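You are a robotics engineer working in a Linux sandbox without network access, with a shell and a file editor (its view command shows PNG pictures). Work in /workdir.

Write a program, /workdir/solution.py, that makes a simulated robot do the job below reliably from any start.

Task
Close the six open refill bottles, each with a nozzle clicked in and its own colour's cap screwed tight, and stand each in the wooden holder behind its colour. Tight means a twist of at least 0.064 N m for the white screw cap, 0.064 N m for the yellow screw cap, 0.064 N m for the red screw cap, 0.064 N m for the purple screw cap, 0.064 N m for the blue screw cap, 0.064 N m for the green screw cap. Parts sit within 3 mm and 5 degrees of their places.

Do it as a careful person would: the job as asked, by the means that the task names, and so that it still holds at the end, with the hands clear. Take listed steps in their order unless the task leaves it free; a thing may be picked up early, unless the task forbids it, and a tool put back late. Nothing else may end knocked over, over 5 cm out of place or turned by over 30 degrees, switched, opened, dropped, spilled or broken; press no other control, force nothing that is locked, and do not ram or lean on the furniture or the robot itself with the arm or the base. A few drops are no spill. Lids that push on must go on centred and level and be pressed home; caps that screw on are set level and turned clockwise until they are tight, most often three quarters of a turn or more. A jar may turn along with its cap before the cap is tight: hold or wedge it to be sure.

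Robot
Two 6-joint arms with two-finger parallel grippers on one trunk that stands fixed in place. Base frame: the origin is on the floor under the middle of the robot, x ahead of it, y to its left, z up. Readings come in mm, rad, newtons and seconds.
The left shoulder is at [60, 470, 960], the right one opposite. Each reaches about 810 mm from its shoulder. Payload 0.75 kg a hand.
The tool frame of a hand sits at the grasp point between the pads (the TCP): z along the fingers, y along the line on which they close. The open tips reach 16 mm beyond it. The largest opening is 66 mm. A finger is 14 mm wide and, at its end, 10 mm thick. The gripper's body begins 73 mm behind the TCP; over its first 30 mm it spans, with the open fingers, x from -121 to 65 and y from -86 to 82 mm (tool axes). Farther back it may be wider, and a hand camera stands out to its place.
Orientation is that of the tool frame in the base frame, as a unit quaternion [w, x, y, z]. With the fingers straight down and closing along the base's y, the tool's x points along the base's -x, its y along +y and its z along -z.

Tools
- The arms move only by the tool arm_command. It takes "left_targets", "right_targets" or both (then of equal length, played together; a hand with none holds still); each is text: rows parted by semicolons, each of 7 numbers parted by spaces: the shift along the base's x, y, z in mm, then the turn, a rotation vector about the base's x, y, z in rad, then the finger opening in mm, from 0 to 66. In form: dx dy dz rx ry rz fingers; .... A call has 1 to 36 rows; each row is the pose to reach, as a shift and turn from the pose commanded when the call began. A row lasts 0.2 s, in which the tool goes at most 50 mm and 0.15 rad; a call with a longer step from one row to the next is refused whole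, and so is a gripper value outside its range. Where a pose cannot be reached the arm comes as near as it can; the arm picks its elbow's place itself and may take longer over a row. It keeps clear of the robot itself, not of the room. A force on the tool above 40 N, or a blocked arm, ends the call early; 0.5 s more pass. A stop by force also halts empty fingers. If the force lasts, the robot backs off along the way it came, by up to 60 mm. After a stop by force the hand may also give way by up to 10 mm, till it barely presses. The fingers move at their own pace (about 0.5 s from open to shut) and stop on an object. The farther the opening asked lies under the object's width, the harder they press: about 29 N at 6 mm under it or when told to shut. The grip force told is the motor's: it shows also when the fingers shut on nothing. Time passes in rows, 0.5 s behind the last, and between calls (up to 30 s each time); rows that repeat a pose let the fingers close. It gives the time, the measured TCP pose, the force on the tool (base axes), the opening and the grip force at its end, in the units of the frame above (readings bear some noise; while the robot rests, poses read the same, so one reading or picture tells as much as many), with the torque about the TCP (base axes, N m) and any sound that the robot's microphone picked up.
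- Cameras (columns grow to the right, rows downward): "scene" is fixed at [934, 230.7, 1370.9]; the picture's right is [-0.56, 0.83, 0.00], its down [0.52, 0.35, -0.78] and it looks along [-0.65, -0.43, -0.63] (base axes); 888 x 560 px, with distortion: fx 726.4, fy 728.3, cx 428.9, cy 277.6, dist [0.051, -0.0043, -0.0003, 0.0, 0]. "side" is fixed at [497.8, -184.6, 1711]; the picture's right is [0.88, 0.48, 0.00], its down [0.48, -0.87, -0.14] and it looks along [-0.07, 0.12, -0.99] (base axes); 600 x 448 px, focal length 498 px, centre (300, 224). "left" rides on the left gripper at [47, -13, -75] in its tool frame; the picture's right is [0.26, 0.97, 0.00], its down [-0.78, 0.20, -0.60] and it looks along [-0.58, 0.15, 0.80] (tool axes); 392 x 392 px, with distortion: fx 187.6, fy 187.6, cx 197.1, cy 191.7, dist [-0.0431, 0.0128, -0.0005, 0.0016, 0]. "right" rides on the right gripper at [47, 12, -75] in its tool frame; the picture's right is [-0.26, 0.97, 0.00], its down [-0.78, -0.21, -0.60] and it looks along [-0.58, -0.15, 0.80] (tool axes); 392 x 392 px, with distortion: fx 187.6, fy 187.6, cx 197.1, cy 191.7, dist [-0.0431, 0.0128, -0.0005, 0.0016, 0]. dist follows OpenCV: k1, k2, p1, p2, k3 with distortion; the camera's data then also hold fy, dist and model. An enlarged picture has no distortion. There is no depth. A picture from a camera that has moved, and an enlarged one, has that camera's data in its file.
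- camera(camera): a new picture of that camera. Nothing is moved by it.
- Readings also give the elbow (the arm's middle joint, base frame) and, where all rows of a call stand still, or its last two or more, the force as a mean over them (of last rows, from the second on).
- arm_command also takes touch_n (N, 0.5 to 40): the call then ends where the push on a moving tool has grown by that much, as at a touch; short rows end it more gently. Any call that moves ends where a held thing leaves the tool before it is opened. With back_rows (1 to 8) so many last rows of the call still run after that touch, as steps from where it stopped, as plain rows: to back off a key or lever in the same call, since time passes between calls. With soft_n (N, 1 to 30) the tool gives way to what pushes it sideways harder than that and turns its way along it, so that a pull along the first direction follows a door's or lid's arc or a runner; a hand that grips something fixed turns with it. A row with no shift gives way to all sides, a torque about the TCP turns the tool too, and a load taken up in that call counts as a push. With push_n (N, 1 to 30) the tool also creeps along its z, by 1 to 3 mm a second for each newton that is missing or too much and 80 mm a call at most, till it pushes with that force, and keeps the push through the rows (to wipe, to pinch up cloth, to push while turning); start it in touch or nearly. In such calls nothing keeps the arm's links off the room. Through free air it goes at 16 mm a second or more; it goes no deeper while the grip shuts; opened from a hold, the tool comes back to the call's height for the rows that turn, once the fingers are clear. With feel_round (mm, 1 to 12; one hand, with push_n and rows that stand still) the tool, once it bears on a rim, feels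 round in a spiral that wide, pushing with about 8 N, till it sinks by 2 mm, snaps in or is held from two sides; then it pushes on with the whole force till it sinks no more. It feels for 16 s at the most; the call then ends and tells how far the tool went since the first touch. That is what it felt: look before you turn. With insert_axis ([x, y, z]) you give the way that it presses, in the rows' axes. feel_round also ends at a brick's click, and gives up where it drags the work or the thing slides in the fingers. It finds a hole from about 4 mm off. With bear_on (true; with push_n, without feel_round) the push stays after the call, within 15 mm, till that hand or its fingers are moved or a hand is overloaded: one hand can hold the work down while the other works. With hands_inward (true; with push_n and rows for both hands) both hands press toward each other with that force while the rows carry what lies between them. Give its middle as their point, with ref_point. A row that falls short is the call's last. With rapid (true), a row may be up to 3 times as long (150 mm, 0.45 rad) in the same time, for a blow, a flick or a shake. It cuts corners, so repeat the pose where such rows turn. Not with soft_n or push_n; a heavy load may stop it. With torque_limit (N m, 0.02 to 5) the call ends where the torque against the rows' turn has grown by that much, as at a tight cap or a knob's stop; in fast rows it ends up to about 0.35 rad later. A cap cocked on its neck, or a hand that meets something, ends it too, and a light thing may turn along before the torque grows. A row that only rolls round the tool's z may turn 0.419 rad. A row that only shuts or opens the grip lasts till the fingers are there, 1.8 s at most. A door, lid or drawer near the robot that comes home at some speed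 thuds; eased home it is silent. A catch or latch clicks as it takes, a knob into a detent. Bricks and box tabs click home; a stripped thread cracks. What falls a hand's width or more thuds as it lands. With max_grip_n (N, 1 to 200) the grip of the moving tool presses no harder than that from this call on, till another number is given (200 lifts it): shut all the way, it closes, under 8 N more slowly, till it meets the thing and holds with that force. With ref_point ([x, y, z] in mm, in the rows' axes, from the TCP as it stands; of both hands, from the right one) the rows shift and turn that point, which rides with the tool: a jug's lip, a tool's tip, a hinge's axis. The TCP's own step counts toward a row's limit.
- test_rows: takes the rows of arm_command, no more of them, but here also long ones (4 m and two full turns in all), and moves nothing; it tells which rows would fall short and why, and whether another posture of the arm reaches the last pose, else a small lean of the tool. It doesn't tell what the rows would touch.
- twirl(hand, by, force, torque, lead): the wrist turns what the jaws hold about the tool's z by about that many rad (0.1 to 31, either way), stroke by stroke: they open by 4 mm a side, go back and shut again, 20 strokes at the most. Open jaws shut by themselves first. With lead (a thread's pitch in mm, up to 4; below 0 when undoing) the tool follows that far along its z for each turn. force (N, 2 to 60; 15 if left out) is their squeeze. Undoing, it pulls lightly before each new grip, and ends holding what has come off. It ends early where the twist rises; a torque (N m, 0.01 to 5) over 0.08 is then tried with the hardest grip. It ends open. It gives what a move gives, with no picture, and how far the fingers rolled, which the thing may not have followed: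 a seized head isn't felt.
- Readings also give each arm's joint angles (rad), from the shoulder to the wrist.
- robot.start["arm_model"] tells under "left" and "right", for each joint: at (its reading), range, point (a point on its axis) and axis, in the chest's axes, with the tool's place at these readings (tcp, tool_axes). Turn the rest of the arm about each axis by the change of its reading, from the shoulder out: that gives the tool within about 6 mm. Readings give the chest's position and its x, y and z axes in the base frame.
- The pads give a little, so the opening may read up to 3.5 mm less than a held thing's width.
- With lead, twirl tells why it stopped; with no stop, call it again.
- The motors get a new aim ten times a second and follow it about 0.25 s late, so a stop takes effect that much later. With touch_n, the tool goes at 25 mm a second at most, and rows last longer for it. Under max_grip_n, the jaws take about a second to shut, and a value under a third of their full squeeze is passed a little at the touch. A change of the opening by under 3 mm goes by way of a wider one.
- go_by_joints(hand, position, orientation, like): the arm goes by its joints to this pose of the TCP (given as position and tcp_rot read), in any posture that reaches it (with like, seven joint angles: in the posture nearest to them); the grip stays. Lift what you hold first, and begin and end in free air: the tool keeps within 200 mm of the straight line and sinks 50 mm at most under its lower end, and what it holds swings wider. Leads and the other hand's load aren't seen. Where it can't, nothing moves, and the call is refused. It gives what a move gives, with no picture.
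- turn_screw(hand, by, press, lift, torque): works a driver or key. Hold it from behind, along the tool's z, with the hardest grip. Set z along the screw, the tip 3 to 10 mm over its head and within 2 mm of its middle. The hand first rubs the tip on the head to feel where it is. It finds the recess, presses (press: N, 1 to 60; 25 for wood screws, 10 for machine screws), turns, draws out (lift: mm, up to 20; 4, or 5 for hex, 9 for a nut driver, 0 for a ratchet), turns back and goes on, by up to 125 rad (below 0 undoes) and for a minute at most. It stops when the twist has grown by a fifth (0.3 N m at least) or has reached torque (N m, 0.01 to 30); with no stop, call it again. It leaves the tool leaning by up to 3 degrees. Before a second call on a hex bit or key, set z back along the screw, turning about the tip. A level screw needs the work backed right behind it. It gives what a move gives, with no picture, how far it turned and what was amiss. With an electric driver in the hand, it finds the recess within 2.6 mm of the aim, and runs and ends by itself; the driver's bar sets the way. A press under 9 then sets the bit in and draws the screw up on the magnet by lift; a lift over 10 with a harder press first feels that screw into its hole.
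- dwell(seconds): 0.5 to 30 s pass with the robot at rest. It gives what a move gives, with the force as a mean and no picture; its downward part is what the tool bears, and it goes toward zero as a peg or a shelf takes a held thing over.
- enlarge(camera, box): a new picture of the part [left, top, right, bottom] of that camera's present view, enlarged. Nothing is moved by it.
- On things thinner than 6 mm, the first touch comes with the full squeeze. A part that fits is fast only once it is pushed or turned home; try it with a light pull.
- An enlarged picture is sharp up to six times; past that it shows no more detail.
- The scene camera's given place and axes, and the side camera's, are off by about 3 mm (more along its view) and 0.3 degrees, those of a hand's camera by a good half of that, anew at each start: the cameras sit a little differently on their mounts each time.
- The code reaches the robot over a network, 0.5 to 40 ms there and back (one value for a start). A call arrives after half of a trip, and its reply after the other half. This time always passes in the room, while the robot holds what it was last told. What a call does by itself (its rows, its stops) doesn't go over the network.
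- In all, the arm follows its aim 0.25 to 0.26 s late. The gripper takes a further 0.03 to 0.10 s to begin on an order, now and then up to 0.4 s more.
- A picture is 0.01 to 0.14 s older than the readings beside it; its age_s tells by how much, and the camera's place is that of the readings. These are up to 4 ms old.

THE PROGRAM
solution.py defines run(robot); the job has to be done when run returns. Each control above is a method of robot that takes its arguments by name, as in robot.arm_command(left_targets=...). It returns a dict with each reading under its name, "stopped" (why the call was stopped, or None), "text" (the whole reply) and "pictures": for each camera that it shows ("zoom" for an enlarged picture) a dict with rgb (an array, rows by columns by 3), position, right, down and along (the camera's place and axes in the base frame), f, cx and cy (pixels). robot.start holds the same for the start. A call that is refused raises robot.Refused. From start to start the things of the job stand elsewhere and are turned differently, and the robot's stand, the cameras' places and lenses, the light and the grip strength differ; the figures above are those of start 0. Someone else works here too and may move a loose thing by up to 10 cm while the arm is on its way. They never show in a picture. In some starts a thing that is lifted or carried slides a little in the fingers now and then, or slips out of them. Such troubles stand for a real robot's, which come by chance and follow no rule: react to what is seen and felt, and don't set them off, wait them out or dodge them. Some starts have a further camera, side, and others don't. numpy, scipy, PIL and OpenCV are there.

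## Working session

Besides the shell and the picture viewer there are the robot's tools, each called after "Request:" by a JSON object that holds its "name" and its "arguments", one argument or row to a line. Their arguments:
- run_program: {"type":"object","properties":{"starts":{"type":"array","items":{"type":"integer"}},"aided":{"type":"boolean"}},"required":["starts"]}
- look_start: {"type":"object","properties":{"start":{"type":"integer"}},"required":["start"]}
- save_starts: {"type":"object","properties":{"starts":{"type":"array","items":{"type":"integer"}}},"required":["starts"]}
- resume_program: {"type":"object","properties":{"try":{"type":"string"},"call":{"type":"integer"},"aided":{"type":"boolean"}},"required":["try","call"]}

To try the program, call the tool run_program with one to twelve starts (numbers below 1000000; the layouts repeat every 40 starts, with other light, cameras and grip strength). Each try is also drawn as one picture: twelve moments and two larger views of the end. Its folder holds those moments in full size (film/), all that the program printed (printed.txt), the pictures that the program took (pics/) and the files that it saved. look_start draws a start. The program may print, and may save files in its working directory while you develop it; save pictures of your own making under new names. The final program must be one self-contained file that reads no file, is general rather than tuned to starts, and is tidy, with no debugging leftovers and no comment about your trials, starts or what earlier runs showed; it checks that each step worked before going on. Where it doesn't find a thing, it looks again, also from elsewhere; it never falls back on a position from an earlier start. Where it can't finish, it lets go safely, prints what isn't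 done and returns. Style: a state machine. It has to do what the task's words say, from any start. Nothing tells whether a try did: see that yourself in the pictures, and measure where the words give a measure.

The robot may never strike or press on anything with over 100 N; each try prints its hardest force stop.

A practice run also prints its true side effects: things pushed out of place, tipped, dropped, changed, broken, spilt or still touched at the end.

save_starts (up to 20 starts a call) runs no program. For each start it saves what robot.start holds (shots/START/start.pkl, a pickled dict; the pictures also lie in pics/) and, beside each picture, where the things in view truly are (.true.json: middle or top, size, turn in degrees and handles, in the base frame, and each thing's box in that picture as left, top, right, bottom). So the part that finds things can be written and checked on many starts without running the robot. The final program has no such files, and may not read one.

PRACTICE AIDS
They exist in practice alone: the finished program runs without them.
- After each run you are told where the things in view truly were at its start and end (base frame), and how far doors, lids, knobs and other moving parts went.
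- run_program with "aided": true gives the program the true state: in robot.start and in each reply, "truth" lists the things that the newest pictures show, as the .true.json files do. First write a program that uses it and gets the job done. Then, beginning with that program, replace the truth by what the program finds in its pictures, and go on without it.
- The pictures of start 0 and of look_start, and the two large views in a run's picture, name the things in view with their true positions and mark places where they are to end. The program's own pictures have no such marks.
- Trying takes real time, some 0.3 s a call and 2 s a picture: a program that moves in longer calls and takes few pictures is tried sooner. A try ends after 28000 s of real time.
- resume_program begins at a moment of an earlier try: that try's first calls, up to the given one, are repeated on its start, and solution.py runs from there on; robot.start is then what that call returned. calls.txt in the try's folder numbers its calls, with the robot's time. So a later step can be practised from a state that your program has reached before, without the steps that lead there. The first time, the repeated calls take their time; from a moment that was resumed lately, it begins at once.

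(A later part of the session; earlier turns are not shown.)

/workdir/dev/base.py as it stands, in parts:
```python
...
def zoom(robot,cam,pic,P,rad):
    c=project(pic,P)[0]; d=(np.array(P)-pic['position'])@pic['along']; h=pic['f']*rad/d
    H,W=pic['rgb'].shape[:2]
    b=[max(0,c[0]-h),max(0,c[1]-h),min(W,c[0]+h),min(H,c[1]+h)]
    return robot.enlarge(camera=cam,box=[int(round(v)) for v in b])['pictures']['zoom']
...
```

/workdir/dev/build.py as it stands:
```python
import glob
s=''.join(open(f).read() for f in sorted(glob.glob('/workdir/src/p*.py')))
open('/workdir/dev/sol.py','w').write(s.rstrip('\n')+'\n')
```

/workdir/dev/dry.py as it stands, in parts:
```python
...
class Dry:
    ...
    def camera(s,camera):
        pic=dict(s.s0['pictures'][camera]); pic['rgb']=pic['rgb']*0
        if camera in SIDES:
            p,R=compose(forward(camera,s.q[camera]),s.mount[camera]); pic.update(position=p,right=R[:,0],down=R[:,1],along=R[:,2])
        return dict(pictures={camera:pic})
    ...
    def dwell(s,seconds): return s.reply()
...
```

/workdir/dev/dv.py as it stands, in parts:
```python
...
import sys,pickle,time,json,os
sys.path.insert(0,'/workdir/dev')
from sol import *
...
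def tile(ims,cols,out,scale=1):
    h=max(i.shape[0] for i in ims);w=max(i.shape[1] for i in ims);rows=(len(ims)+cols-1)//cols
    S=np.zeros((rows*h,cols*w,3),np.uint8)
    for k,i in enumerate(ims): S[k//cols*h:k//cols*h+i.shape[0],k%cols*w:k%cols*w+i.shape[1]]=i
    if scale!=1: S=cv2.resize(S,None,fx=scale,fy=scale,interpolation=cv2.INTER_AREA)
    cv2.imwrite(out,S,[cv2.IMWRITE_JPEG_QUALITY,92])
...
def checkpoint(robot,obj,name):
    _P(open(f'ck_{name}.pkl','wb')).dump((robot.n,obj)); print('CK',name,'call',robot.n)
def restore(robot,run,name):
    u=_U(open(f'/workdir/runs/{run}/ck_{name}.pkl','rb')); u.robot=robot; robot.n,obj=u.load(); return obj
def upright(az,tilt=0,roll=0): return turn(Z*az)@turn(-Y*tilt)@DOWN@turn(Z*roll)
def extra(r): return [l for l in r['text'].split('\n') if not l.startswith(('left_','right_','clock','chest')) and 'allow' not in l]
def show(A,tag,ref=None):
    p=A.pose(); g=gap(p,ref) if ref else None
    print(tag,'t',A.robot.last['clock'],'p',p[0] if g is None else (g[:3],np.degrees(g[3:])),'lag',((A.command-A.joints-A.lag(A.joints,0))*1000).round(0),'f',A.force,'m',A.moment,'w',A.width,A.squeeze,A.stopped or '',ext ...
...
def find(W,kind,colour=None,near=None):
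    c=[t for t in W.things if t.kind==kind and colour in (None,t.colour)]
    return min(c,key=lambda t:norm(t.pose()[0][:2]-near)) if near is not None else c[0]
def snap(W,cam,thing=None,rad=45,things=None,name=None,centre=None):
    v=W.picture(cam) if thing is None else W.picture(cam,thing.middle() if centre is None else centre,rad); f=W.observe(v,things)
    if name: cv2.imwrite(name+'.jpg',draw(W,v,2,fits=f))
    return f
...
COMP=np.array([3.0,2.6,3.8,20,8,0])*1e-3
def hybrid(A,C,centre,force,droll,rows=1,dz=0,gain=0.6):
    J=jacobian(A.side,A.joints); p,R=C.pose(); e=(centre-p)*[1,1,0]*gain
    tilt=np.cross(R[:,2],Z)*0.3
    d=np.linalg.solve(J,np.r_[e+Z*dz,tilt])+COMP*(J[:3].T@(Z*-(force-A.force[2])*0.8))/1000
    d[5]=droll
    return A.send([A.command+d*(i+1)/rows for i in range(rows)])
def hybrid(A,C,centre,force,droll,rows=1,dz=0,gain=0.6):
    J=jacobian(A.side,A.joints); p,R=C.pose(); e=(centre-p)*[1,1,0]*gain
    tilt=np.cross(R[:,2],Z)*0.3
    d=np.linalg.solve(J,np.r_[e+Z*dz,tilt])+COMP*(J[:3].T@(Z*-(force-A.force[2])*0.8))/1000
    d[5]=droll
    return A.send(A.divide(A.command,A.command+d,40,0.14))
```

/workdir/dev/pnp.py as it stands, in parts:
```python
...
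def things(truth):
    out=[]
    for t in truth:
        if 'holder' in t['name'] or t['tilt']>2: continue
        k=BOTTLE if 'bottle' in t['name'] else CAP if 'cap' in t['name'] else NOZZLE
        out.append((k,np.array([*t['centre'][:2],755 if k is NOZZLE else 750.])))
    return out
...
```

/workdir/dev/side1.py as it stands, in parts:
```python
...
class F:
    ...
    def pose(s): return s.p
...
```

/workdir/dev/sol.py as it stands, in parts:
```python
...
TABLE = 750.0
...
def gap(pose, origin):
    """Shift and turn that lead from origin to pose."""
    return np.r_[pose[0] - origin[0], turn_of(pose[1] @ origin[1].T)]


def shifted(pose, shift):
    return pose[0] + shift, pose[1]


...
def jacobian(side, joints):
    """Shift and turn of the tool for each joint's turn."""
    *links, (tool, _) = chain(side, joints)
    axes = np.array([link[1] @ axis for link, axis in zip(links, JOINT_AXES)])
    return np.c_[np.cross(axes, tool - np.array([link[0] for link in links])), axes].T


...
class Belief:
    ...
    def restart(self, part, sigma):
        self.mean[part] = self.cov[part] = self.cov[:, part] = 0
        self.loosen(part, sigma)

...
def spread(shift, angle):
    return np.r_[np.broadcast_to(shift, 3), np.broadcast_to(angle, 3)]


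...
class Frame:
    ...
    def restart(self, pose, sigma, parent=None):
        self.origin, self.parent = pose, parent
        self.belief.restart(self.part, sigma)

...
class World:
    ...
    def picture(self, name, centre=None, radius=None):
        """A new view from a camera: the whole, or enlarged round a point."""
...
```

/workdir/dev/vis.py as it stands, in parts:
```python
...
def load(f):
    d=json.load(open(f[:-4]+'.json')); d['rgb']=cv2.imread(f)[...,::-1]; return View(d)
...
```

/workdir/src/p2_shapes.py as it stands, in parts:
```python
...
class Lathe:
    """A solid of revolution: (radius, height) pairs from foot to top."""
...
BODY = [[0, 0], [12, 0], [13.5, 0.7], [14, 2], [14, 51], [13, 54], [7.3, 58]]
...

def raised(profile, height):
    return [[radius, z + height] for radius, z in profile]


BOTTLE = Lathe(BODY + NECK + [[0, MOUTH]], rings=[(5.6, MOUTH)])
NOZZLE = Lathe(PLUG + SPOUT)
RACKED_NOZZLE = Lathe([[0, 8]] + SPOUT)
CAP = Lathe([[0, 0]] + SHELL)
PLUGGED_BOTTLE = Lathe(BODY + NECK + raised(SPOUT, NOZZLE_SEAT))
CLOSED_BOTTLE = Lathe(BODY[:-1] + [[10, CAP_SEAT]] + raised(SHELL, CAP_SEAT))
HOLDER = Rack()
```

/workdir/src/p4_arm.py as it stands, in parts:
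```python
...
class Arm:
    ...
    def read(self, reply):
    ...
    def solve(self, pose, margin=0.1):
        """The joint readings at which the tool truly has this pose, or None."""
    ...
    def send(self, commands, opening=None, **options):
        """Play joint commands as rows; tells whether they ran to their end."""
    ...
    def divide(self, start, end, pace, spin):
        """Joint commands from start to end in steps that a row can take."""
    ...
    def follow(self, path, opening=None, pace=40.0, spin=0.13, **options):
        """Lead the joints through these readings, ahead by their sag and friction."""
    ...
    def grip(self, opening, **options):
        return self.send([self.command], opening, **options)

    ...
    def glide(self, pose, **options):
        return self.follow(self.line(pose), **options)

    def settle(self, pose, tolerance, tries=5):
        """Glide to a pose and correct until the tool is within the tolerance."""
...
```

View /workdir/view/b.jpg

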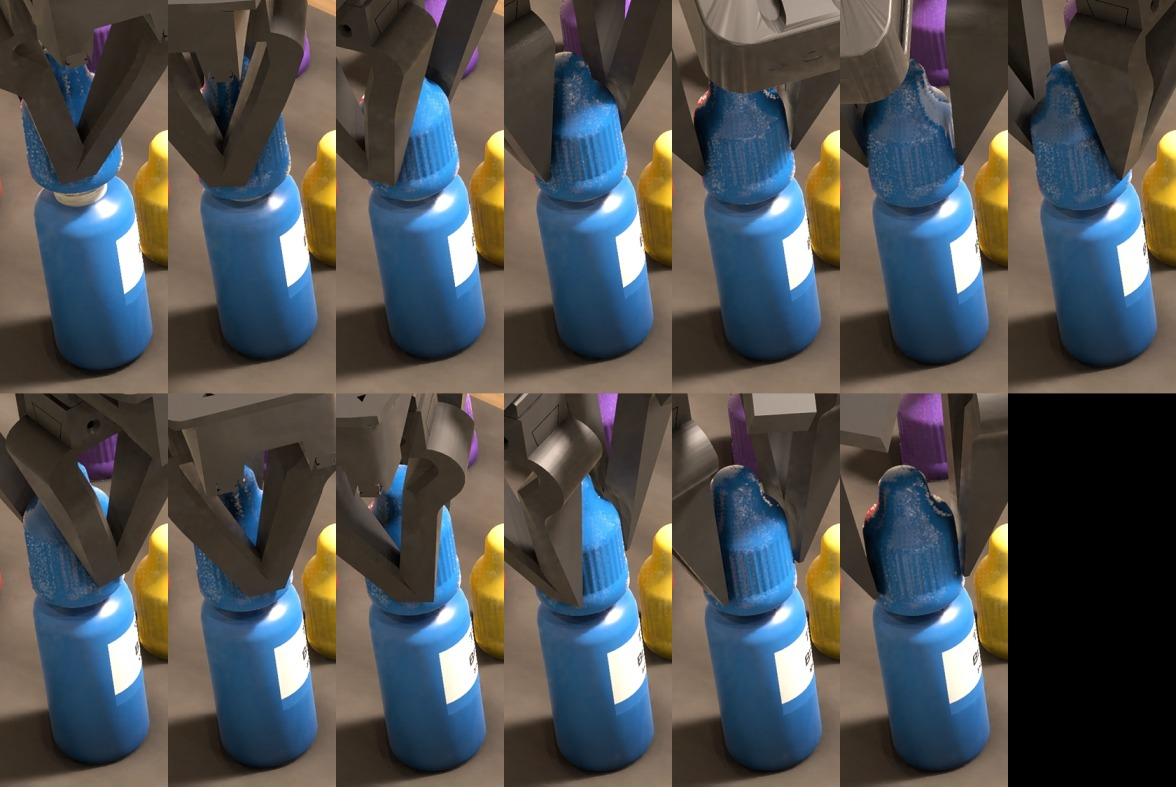

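```bash
cd /workdir; python3 - <<'EOF'
s=open('src/p2_shapes.py').read()
a=s.index('BODY =');b=s.index('def raised')
s=s[:a]+'''BODY = [[0, 0], [12, 0], [13.4, 0.7], [14, 2], [14, 49.3], [13.4, 52.5], [11, 54.9], [8, 55.9], [7.45, 56.5]]
NECK = [[7.45, 70]]
PLUG = [[0, 0], [4.4, 0], [5.5, 2.5], [5.5, 7.2]]
SPOUT = [[7.4, 7.2], [7.4, 9.2], [5.9, 9.3], [5.9, 17.8], [2.3, 22], [1.25, 30.7], [0, 30.7]]
SHELL = [[12.3, 0], [13.3, 1.2], [13.2, 5], [12.7, 5.5], [12.3, 22], [11.2, 24.5], [6.9, 30],
         [6.2, 36], [4.9, 39], [0, 40.3]]
MOUTH = 70.0
NOZZLE_SEAT = MOUTH - 7.2
CAP_SEAT = 56.0
NOZZLE_FOOT = TABLE + 5


'''+s[b:]
s=s.replace('rings=[(5.6, MOUTH)])','rings=[(5.6, MOUTH), BODY[-1]])').replace('Lathe([[0, 8]] + SPOUT)','Lathe([[0, 7.2]] + SPOUT)').replace('raised(SPOUT, NOZZLE_SEAT))','raised(SPOUT[1:], NOZZLE_SEAT), rings=[BODY[-1]])').replace('BODY[:-1] + [[10, CAP_SEAT]] +','BODY[:-1] +')
open('src/p2_shapes.py','w').write(s)
EOF
python3 dev/build.py; cat >> dev/dv.py <<'EOF'
def tru(robot,name):
    r=[c[2] for c in robot.calls if 'truth' in c[2]][-1]
    t=[t for t in r['truth'] if name in t['name']]
    return (t[0]['centre'],t[0]['yaw'],t[0]['tilt']) if t else None
EOF
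cat > solution.py <<'EOF'
import sys; sys.path.insert(0,'/workdir/dev')
from dv import *
@harness
def run(robot):
    W=restore(robot,'016_start0','stroke'); A=W.arms['right']
    C=[t for t in W.things if t.parent][0]; B=find(W,'bottle','blue'); c=B.pose()[0]+[1,2,0]
    def rep(): 
        W.picture('scene',c+Z*55,55)
        print('q5 %.2f'%A.joints[5],'lag5 %.0f'%((A.command-A.joints)[5]*1000),(C.pose()[0]-c).round(1),'f',A.force,'mz',A.moment[2],tru(robot,'blue refill'),A.stopped or '',extra(robot.last) or '')
    for k in range(2):
        hybrid(A,C,c,0,0); A.grip(36)
        q=A.command.copy(); q[5]=-2.75; A.send(A.divide(A.command,q,40,0.14))
        A.grip(0); rep()
        hybrid(A,C,c,12,0)
        while A.joints[5]<2.5:
            hybrid(A,C,c,15,0.4 if k else 0.8);rep()
        checkpoint(robot,W,f'stroke{k}')
EOF
```

```text
(no output)
```

Request:
{"name": "resume_program", "arguments": {
  "try": "016_start0",
  "call": 104,
  "aided": true
}}

```text
start 0: the program ran to its end; ended at 147 s after 56 calls; force stops 0; side effects: rb blue cap is still touched; picture: runs/017_start0/film.png
truly, at the start (base frame, mm): wooden bottle holder middle [582.0, -60.0, 762.0], turned -92.0 degrees; white refill bottle middle [497.0, -163.0, 785.0], turned -93.0 degrees; yellow refill bottle middle [502.0, 71.0, 785.0], turned -84.0 degrees; red refill bottle middle [476.0, -318.0, 785.0], turned 101.0 degrees; purple refill bottle middle [496.0, -60.0, 785.0], turned -61.0 degrees; blue refill bottle middle [498.0, -242.0, 785.0], turned -79.0 degrees; green refill bottle middle [513.0, -115.0, 785.0], turned -66.0 degrees; dropper nozzle middle [553.0, -274.0, 770.0], turned -90.0 degrees; white screw cap middle [409.0, -42.0, 770.0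], turned -102.0 degrees; dropper nozzle middle [553.0, -308.0, 770.0], turned -90.0 degrees; yellow screw cap middle [451.0, -249.0, 770.0], turned -81.0 degrees; dropper nozzle middle [553.0, -342.0, 770.0], turned -90.0 degrees; red screw cap middle [497.0, 5.0, 770.0], turned -166.0 degrees; dropper nozzle middle [587.0, -274.0, 770.0], turned -90.0 degrees; purple screw cap middle [401.0, -325.0, 770.0], turned -96.0 degrees; dropper nozzle middle [587.0, -308.0, 770.0], turned -90.0 degrees
truly, at the end (base frame, mm): wooden bottle holder middle [582.0, -60.0, 762.0], turned -92.0 degrees; white refill bottle middle [497.0, -163.0, 785.0], turned -93.0 degrees; yellow refill bottle middle [502.0, 71.0, 785.0], turned -84.0 degrees; red refill bottle middle [476.0, -318.0, 785.0], turned 101.0 degrees; purple refill bottle middle [496.0, -60.0, 785.0], turned -61.0 degrees; blue refill bottle middle [503.0, -229.0, 785.0], turned 100.0 degrees; green refill bottle middle [513.0, -115.0, 785.0], turned -66.0 degrees; dropper nozzle middle [552.0, -275.0, 770.0], turned -90.0 degrees; white screw cap middle [409.0, -42.0, 770.0], turned -102.0 degrees; dropper nozzle middle [552.0, -309.0, 770.0], turned -91.0 degrees; yellow screw cap middle [451.0, -249.0, 770.0], turned -81.0 degrees; red screw cap middle [497.0, 5.0, 770.0], turned -166.0 degrees; dropper nozzle middle [586.0, -275.0, 770.0], turned -90.0 degrees; purple screw cap middle [401.0, -325.0, 770.0], turned -96.0 degrees; dropper nozzle middle [586.0, -309.0, 770.0], turned -91.0 degrees; blue screw cap middle [503.0, -229.0, 827.0], turned -143.0 degrees
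q5 -2.75 lag5 1 [-0.8 -3.4 58. ] f [-1.9 -0.5  0.4] mz -0.02 ([500.0, -244.0, 785.0], -154.0, 1)  
q5 -1.96 lag5 8 [ 0.1 -1.8 57.4] f [ 0.2 -0.1 11. ] mz 0.02 ([500.0, -244.0, 785.0], -154.0, 0)  
q5 -1.16 lag5 5 [ 0.8 -2.2 57.2] f [ 0.6 -0.3 14.8] mz 0.05 ([499.0, -244.0, 785.0], -156.0, 1)  
q5 -0.35 lag5 1 [ 1.3 -3.7 56.8] f [ 3.7  0.5 14.6] mz 0.02 ([498.0, -244.0, 785.0], -158.0, 1)  
q5 0.45 lag5 3 [ 1.1 -5.3 56.4] f [ 2.3 -2.  14.1] mz -0.01 ([497.0, -244.0, 785.0], -160.0, 1)  
q5 1.24 lag5 12 [-0.9 -5.7 56.3] f [-0.9 -3.2 15.2] mz 0.05 ([497.0, -243.0, 785.0], -161.0, 1)  
q5 2.04 lag5 5 [-1.4 -2.3 55.7] f [-2.3 -4.  17. ] mz 0.02 ([498.0, -240.0, 785.0], -166.0, 1)  
q5 2.84 lag5 11 [-0.8  3.1 55.5] f [-1.7 -3.  14.3] mz 0.02 ([500.0, -236.0, 785.0], -175.0, 1)  
CK stroke0 call 125
q5 -2.75 lag5 -3 [-3.6  9.4 50.4] f [-2.1 -0.3  1.3] mz 0.03 ([500.0, -232.0, 785.0], -172.0, 0)  
q5 -2.36 lag5 9 [-2.9  9.9 50.1] f [ 1.7  4.1 11.6] mz 0.01 ([500.0, -233.0, 785.0], -172.0, 0)  
q5 -1.96 lag5 7 [-1.5  3.9 50.2] f [-0.3  3.7 10.2] mz 0.04 ([500.0, -241.0, 785.0], -178.0, 0)  
q5 -1.56 lag5 7 [-0.5  1.1 49.8] f [ 2.   3.8 12.2] mz 0.03 ([499.0, -244.0, 785.0], -179.0, 0)  
q5 -1.15 lag5 4 [ 0.7 -2.  49.8] f [ 3.   4.  13.5] mz 0.01 ([498.0, -247.0, 785.0], -179.0, 0)  
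q5 -0.75 lag5 2 [ 1.3 -4.7 49.7] f [ 5.3  3.3 13.4] mz 0.04 ([497.0, -249.0, 785.0], -179.0, 0)  
q5 -0.36 lag5 6 [ 1.  -8.  49.4] f [ 2.7  3.4 16. ] mz 0.04 ([495.0, -250.0, 785.0], -179.0, 0)  
q5 0.05 lag5 2 [ 1.5 -9.9 49.1] f [ 0.9 -1.2 17.6] mz 0.02 ([495.0, -250.0, 785.0], -180.0, 0)  
q5 0.45 lag5 1 [  1.4 -11.3  49. ] f [-1.5 -3.8 16.5] mz 0.03 ([495.0, -250.0, 785.0], 180.0, 1)  
q5 0.84 lag5 11 [ 0.8 -8.2 48.8] f [-2.1 -4.3 16.4] mz 0.05 ([495.0, -245.0, 785.0], 170.0, 0)  
q5 1.24 lag5 11 [-0.5 -0.8 48.8] f [-3.7 -5.3 15.7] mz 0.03 ([495.0, -236.0, 785.0], 158.0, 0)  
q5 1.64 lag5 15 [-1.3  1.7 48.7] f [-2.1 -5.  15.2] mz 0.05 ([496.0, -233.0, 785.0], 154.0, 0)  
q5 2.04 lag5 15 [-1.6  6.4 48.4] f [-1.  -2.3 18. ] mz 0.03 ([498.0, -228.0, 785.0], 142.0, 0)  
q5 2.44 lag5 12 [-1.3  8.9 48.2] f [ 0.2  0.4 14.4] mz 0.07 ([500.0, -227.0, 785.0], 123.0, 0)  
q5 2.84 lag5 8 [ 0.1  8.5 48.6] f [ 2.2  0.9 11.4] mz 0.02 ([503.0, -229.0, 785.0], 100.0, 1)  
CK stroke1 call 160
```

```bash
cd /workdir/runs/017_start0; cat printed.txt | cut -c1-150 | head -12
```

```text
q5 -2.75 lag5 1 [-0.8 -3.4 58. ] f [-1.9 -0.5  0.4] mz -0.02 ([500.0, -244.0, 785.0], -154.0, 1)  
q5 -1.96 lag5 8 [ 0.1 -1.8 57.4] f [ 0.2 -0.1 11. ] mz 0.02 ([500.0, -244.0, 785.0], -154.0, 0)  
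q5 -1.16 lag5 5 [ 0.8 -2.2 57.2] f [ 0.6 -0.3 14.8] mz 0.05 ([499.0, -244.0, 785.0], -156.0, 1)  
q5 -0.35 lag5 1 [ 1.3 -3.7 56.8] f [ 3.7  0.5 14.6] mz 0.02 ([498.0, -244.0, 785.0], -158.0, 1)  
q5 0.45 lag5 3 [ 1.1 -5.3 56.4] f [ 2.3 -2.  14.1] mz -0.01 ([497.0, -244.0, 785.0], -160.0, 1)  
q5 1.24 lag5 12 [-0.9 -5.7 56.3] f [-0.9 -3.2 15.2] mz 0.05 ([497.0, -243.0, 785.0], -161.0, 1)  
q5 2.04 lag5 5 [-1.4 -2.3 55.7] f [-2.3 -4.  17. ] mz 0.02 ([498.0, -240.0, 785.0], -166.0, 1)  
q5 2.84 lag5 11 [-0.8  3.1 55.5] f [-1.7 -3.  14.3] mz 0.02 ([500.0, -236.0, 785.0], -175.0, 1)  
CK stroke0 call 125
q5 -2.75 lag5 -3 [-3.6  9.4 50.4] f [-2.1 -0.3  1.3] mz 0.03 ([500.0, -232.0, 785.0], -172.0, 0)  
q5 -2.36 lag5 9 [-2.9  9.9 50.1] f [ 1.7  4.1 11.6] mz 0.01 ([500.0, -233.0, 785.0], -172.0, 0)  
q5 -1.96 lag5 7 [-1.5  3.9 50.2] f [-0.3  3.7 10.2] mz 0.04 ([500.0, -241.0, 785.0], -178.0, 0)  
```

```bash
cd /workdir; sed -i 's/^CAP_SEAT = .*/CAP_SEAT = 56.7/' src/p2_shapes.py; python3 dev/build.py; cat > solution.py <<'EOF'
import sys; sys.path.insert(0,'/workdir/dev')
from dv import *
@harness
def run(robot):
    W=restore(robot,'017_start0','stroke1'); A=W.arms['right']
    C=[t for t in W.things if t.parent][0]; B=find(W,'bottle','blue'); c=np.array([503,-229,750.])
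    hybrid(A,C,c,0,0,gain=0); A.grip(50); A.heading*=0
    W.things.remove(C); B.shape=CLOSED_BOTTLE; B.restart((c,np.eye(3)),spread([2,2,0],0))
    R=upright(0.5,0,-2.7); at=lambda z:(B.pose()[0]+Z*(CAP_SEAT+z),R)
    A.glide(shifted(A.pose(),Z*45)); A.follow([A.solve(at(65))]); snap(W,'right'); snap(W,'right',B,55,name='a')
    A.glide(at(28)); A.settle(at(20),0.5); snap(W,'right',B,55,name='b');snap(W,'scene',B,55,name='c'); A.settle(at(20),0.5); show(A,'pre',at(20))
    checkpoint(robot,W,'regrip')
    A.grip(0); show(A,'shut',at(20))
    def rep(): 
        A.read(robot.dwell(seconds=1.0)); W.picture('scene',c+Z*55,55); b=tru(robot,'blue refill'); k=tru(robot,'blue screw')
        print('q5 %.2f'%A.joints[5],'lag5 %.0f'%((A.command-A.joints)[5]*1000),gap(A.pose(),at(20))[:3].round(1),'f',A.force,'mz',robot.calls[-3][2]['right_moment'][2],A.moment[2],b[0][:2],b[1:],k and (k[1]-b[1])%360,A.stopped or '',extra(robot.last) or '')
    def push(F,roll):
        J=jacobian('right',A.joints); d=COMP*(J[:3].T@(Z*-(F-A.force[2])))/1000; d[5]=roll; A.send(A.divide(A.command,A.command+d,3,0.1))
    rep()
    for F in (3,10,18,25,32):
        push(F,0);push(F,0)
        for i in range(3): push(F,0.33); rep()
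    push(0,0);rep()
    checkpoint(robot,W,'end')
EOF
cd dev; python3 dry.py 017_start0 2>&1 | tail -3 | cut -c1-200
```

```text
q5 2.23 lag5 19 [-147.9  -79.9 -247.3] f [0 0 0] mz 0 0 [503.0, -229.0] (100.0, 1) None  ['']
CK end call 241
DRY OK
```

Request:
{"name": "resume_program", "arguments": {
  "try": "017_start0",
  "call": 160,
  "aided": true
}}

```text
start 0: the program ran to its end; ended at 229 s after 80 calls; force stops 0; side effects: rb blue cap is still touched; picture: runs/018_start0/film.png
truly, at the start (base frame, mm): wooden bottle holder middle [582.0, -60.0, 762.0], turned -92.0 degrees; white refill bottle middle [497.0, -163.0, 785.0], turned -93.0 degrees; yellow refill bottle middle [502.0, 71.0, 785.0], turned -84.0 degrees; red refill bottle middle [476.0, -318.0, 785.0], turned 101.0 degrees; purple refill bottle middle [496.0, -60.0, 785.0], turned -61.0 degrees; blue refill bottle middle [498.0, -242.0, 785.0], turned -79.0 degrees; green refill bottle middle [513.0, -115.0, 785.0], turned -66.0 degrees; dropper nozzle middle [553.0, -274.0, 770.0], turned -90.0 degrees; white screw cap middle [409.0, -42.0, 770.0], turned -102.0 degrees; dropper nozzle middle [553.0, -308.0, 770.0], turned -90.0 degrees; yellow screw cap middle [451.0, -249.0, 770.0], turned -81.0 degrees; dropper nozzle middle [553.0, -342.0, 770.0], turned -90.0 degrees; red screw cap middle [497.0, 5.0, 770.0], turned -166.0 degrees; dropper nozzle middle [587.0, -274.0, 770.0], turned -90.0 degrees; purple screw cap middle [401.0, -325.0, 770.0], turned -96.0 degrees; dropper nozzle middle [587.0, -308.0, 770.0], turned -90.0 degrees
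truly, at the end (base frame, mm): wooden bottle holder middle [582.0, -60.0, 762.0], turned -92.0 degrees; white refill bottle middle [497.0, -163.0, 785.0], turned -93.0 degrees; yellow refill bottle middle [502.0, 71.0, 785.0], turned -84.0 degrees; red refill bottle middle [476.0, -318.0, 785.0], turned 101.0 degrees; purple refill bottle middle [496.0, -60.0, 785.0], turned -61.0 degrees; blue refill bottle middle [496.0, -230.0, 785.0], turned -168.0 degrees; green refill bottle middle [513.0, -115.0, 785.0], turned -66.0 degrees; dropper nozzle middle [552.0, -275.0, 770.0], turned -90.0 degrees; white screw cap middle [409.0, -42.0, 770.0], turned -102.0 degrees; dropper nozzle middle [552.0, -309.0, 770.0], turned -91.0 degrees; yellow screw cap middle [451.0, -249.0, 770.0], turned -81.0 degrees; red screw cap middle [497.0, 5.0, 770.0], turned -166.0 degrees; dropper nozzle middle [586.0, -275.0, 770.0], turned -90.0 degrees; purple screw cap middle [401.0, -325.0, 770.0], turned -96.0 degrees; dropper nozzle middle [586.0, -309.0, 770.0], turned -91.0 degrees; blue screw cap middle [497.0, -230.0, 827.0], turned -67.0 degrees
pre t 168.9 p (array([-0.2 , -0.33,  0.09]), array([ 0.14, -0.07,  0.31])) lag [ -2. -12.  -9.   1.  16.  -1.] f [ 2.5  1.2 -2.2] m [ 0.02 -0.03 -0.01] w 50.2 0.2  
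CK regrip call 179
shut t 170.4 p (array([-0.68, -1.93,  0.86]), array([-0.08,  0.26,  0.48])) lag [  0. -12.  -7.   2.   7.   3.] f [ 1.2  0.7 -0.7] m [-0.04  0.06  0.03] w 24.2 29.0  
q5 -2.72 lag5 3 [-0.4 -1.8  1.2] f [1.7 0.5 0.3] mz 0.03 -0.02 [500.0, -231.0] (96.0, 1) 119.0  
q5 -2.39 lag5 5 [-0.7 -1.4  1.2] f [1.5 1.4 0.6] mz -0.02 0.02 [500.0, -230.0] (77.0, 1) 119.0  
q5 -2.06 lag5 5 [-0.9 -1.5  1. ] f [ 0.3  0.8 -0.7] mz 0.0 -0.01 [500.0, -230.0] (59.0, 1) 118.0  
q5 -1.73 lag5 3 [-2.2 -2.5 -0.2] f [ 0.7  0.5 -0.7] mz -0.02 0.0 [499.0, -231.0] (40.0, 0) 118.0  
q5 -1.40 lag5 3 [-2.6 -2.9 -0.3] f [ 0.   0.1 11.9] mz 0.03 0.03 [499.0, -231.0] (21.0, 0) 118.0  
q5 -1.07 lag5 2 [-3.4 -1.5 -0.5] f [-1.7 -0.8  9.2] mz 0.05 0.03 [499.0, -229.0] (2.0, 1) 119.0  
q5 -0.74 lag5 2 [-4.9 -0.1 -0.1] f [-2.3 -0.6 10.1] mz 0.06 0.01 [498.0, -228.0] (-16.0, 1) 118.0  
q5 -0.41 lag5 3 [-5.5 -0.2 -0.6] f [-1.1 -0.8 16. ] mz 0.06 0.02 [498.0, -228.0] (-31.0, 1) 114.0  
q5 -0.08 lag5 5 [-6.   1.4 -0.3] f [-3.1 -0.5 17.8] mz 0.1 0.01 [498.0, -227.0] (-48.0, 1) 112.0  
q5 0.25 lag5 7 [-5.9  3.5 -0.5] f [ 0.   0.8 18.6] mz 0.05 0.02 [499.0, -226.0] (-66.0, 1) 112.0  
q5 0.58 lag5 9 [-6.2  3.9 -0.5] f [-0.3  1.2 23.8] mz 0.11 0.01 [498.0, -226.0] (-74.0, 1) 101.0  
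q5 0.91 lag5 10 [-6.5  4.4 -0.6] f [ 0.5  1.3 22.8] mz 0.1 0.0 [498.0, -226.0] (-93.0, 1) 101.0  
q5 1.24 lag5 8 [-6.6  4.3 -0.6] f [ 0.6  1.4 27.9] mz 0.12 -0.02 [498.0, -227.0] (-112.0, 1) 101.0  
q5 1.57 lag5 10 [-5.8  3.9 -0.9] f [ 1.2  1.9 31.8] mz 0.18 0.04 [498.0, -228.0] (-131.0, 0) 102.0  
q5 1.90 lag5 9 [-5.8  3.5 -0.9] f [ 0.   1.3 30.1] mz 0.15 0.03 [497.0, -229.0] (-149.0, 0) 101.0  
q5 2.23 lag5 8 [-5.5  2.8 -1.4] f [ 4.2  2.8 33. ] mz 0.15 0.02 [497.0, -229.0] (-168.0, 0) 101.0  
q5 2.23 lag5 4 [-5.6  2.3 -1.4] f [0.4 1.  7.5] mz 0.01 0.01 [496.0, -230.0] (-168.0, 1) 101.0  
CK end call 240
```

```bash
cd /workdir/runs/018_start0; cat printed.txt | cut -c1-190 | head -8
```

```text
pre t 168.9 p (array([-0.2 , -0.33,  0.09]), array([ 0.14, -0.07,  0.31])) lag [ -2. -12.  -9.   1.  16.  -1.] f [ 2.5  1.2 -2.2] m [ 0.02 -0.03 -0.01] w 50.2 0.2  
CK regrip call 179
shut t 170.4 p (array([-0.68, -1.93,  0.86]), array([-0.08,  0.26,  0.48])) lag [  0. -12.  -7.   2.   7.   3.] f [ 1.2  0.7 -0.7] m [-0.04  0.06  0.03] w 24.2 29.0  
q5 -2.72 lag5 3 [-0.4 -1.8  1.2] f [1.7 0.5 0.3] mz 0.03 -0.02 [500.0, -231.0] (96.0, 1) 119.0  
q5 -2.39 lag5 5 [-0.7 -1.4  1.2] f [1.5 1.4 0.6] mz -0.02 0.02 [500.0, -230.0] (77.0, 1) 119.0  
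q5 -2.06 lag5 5 [-0.9 -1.5  1. ] f [ 0.3  0.8 -0.7] mz 0.0 -0.01 [500.0, -230.0] (59.0, 1) 118.0  
q5 -1.73 lag5 3 [-2.2 -2.5 -0.2] f [ 0.7  0.5 -0.7] mz -0.02 0.0 [499.0, -231.0] (40.0, 0) 118.0  
q5 -1.40 lag5 3 [-2.6 -2.9 -0.3] f [ 0.   0.1 11.9] mz 0.03 0.03 [499.0, -231.0] (21.0, 0) 118.0  
```

```bash
cd /workdir/runs/018_start0; python3 - <<'EOF'
import sys; sys.path.insert(0,'/workdir/dev')
from dv import *; import glob
F=sorted(glob.glob('pics/*zoom.png'))
class R: pass
W=restore(R(),'018_start0','regrip'); B=find(W,'bottle','blue'); A=W.arms['right']; print(B.pose()[0],A.pose()[0],W.belief.mean[A.camera.part],W.belief.mean[A.errors])
C=pickle.load(open('log.pkl','rb'))
for c in C[:26]:
    if 'truth' in c[2]: print(c[0],[(t['centre'],t['tilt']) for t in c[2]['truth'] if 'blue' in t['name']],end=';')
tile([cv2.imread('b.jpg'),cv2.imread('c.jpg')[200:1000,600:1200],cv2.resize(cv2.imread(F[-16])[100:500,300:600],None,fx=2,fy=2)],3,'../../view/b.jpg',0.7)
EOF
```

```text
[ 503. -229.  750.] [ 502.8  -229.33  826.79] [ 0.54 -0.71  1.72  0.    0.    0.  ] [  0.     0.    -0.    -0.    -0.07  -0.01 -12.97  -0.43  -0.52   0.    -0.     0.  ]
start [([500.0, -225.0, 785.0], 1), ([501.0, -225.0, 827.0], 1)];arm_command [([500.0, -226.0, 785.0], 1), ([500.0, -227.0, 827.0], 1)];arm_command [([499.0, -227.0, 785.0], 0), ([499.0, -227.0, 827.0], 0)];arm_command [([499.0, -227.0, 785.0], 0), ([499.0, -227.0, 827.0], 0)];arm_command [([499.0, -227.0, 785.0], 0), ([499.0, -227.0, 827.0], 0)];arm_command [([499.0, -227.0, 785.0], 0), ([499.0, -227.0, 827.0], 0)];camera [([499.0, -227.0, 785.0], 0), ([499.0, -227.0, 827.0], 0)];enlarge [([499.0, -227.0, 785.0], 0), ([499.0, -227.0, 827.0], 0)];arm_command [([499.0, -227.0, 785.0], 0), ([499.0, -227.0, 827.0], 0)];arm_command [([499.0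, -227.0, 785.0], 0), ([499.0, -227.0, 827.0], 0)];arm_command [([499.0, -227.0, 785.0], 0), ([499.0, -227.0, 827.0], 0)];arm_command [([499.0, -227.0, 785.0], 0), ([499.0, -227.0, 827.0], 0)];arm_command [([499.0, -227.0, 785.0], 0), ([499.0, -227.0, 827.0], 0)];arm_command [([499.0, -227.0, 785.0], 0), ([499.0, -227.0, 827.0], 0)];enlarge [([499.0, -227.0, 785.0], 0), ([499.0, -227.0, 827.0], 0)];enlarge [([499.0, -227.0, 785.0], 0), ([499.0, -227.0, 827.0], 0)];arm_command [([499.0, -227.0, 785.0], 0), ([499.0, -227.0, 827.0], 0)];arm_command [([499.0, -227.0, 785.0], 0), ([499.0, -227.0, 827.0], 0)];arm_command [([499.0, -227.0, 785.0], 0), ([499.0, -227.0, 827.0], 0)];arm_command [([499.0, -227.0, 785.0], 0), ([499.0, -227.0, 827.0], 0)];arm_command [([500.0, -231.0, 786.0], 1), ([500.0, -232.0, 828.0], 1)];dwell [([500.0, -231.0, 787.0], 1), ([500.0, -232.0, 828.0], 1)];enlarge [([500.0, -231.0, 787.0], 1), ([500.0, -232.0, 828.0], 1)];arm_command [([501.0, -231.0, 787.0], 1), ([501.0, -232.0, 828.0], 1)];arm_command [([501.0, -230.0, 787.0], 1), ([500.0, -231.0, 828.0], 1)];arm_command [([500.0, -230.0, 787.0], 1), ([500.0, -231.0, 828.0], 1)];
```

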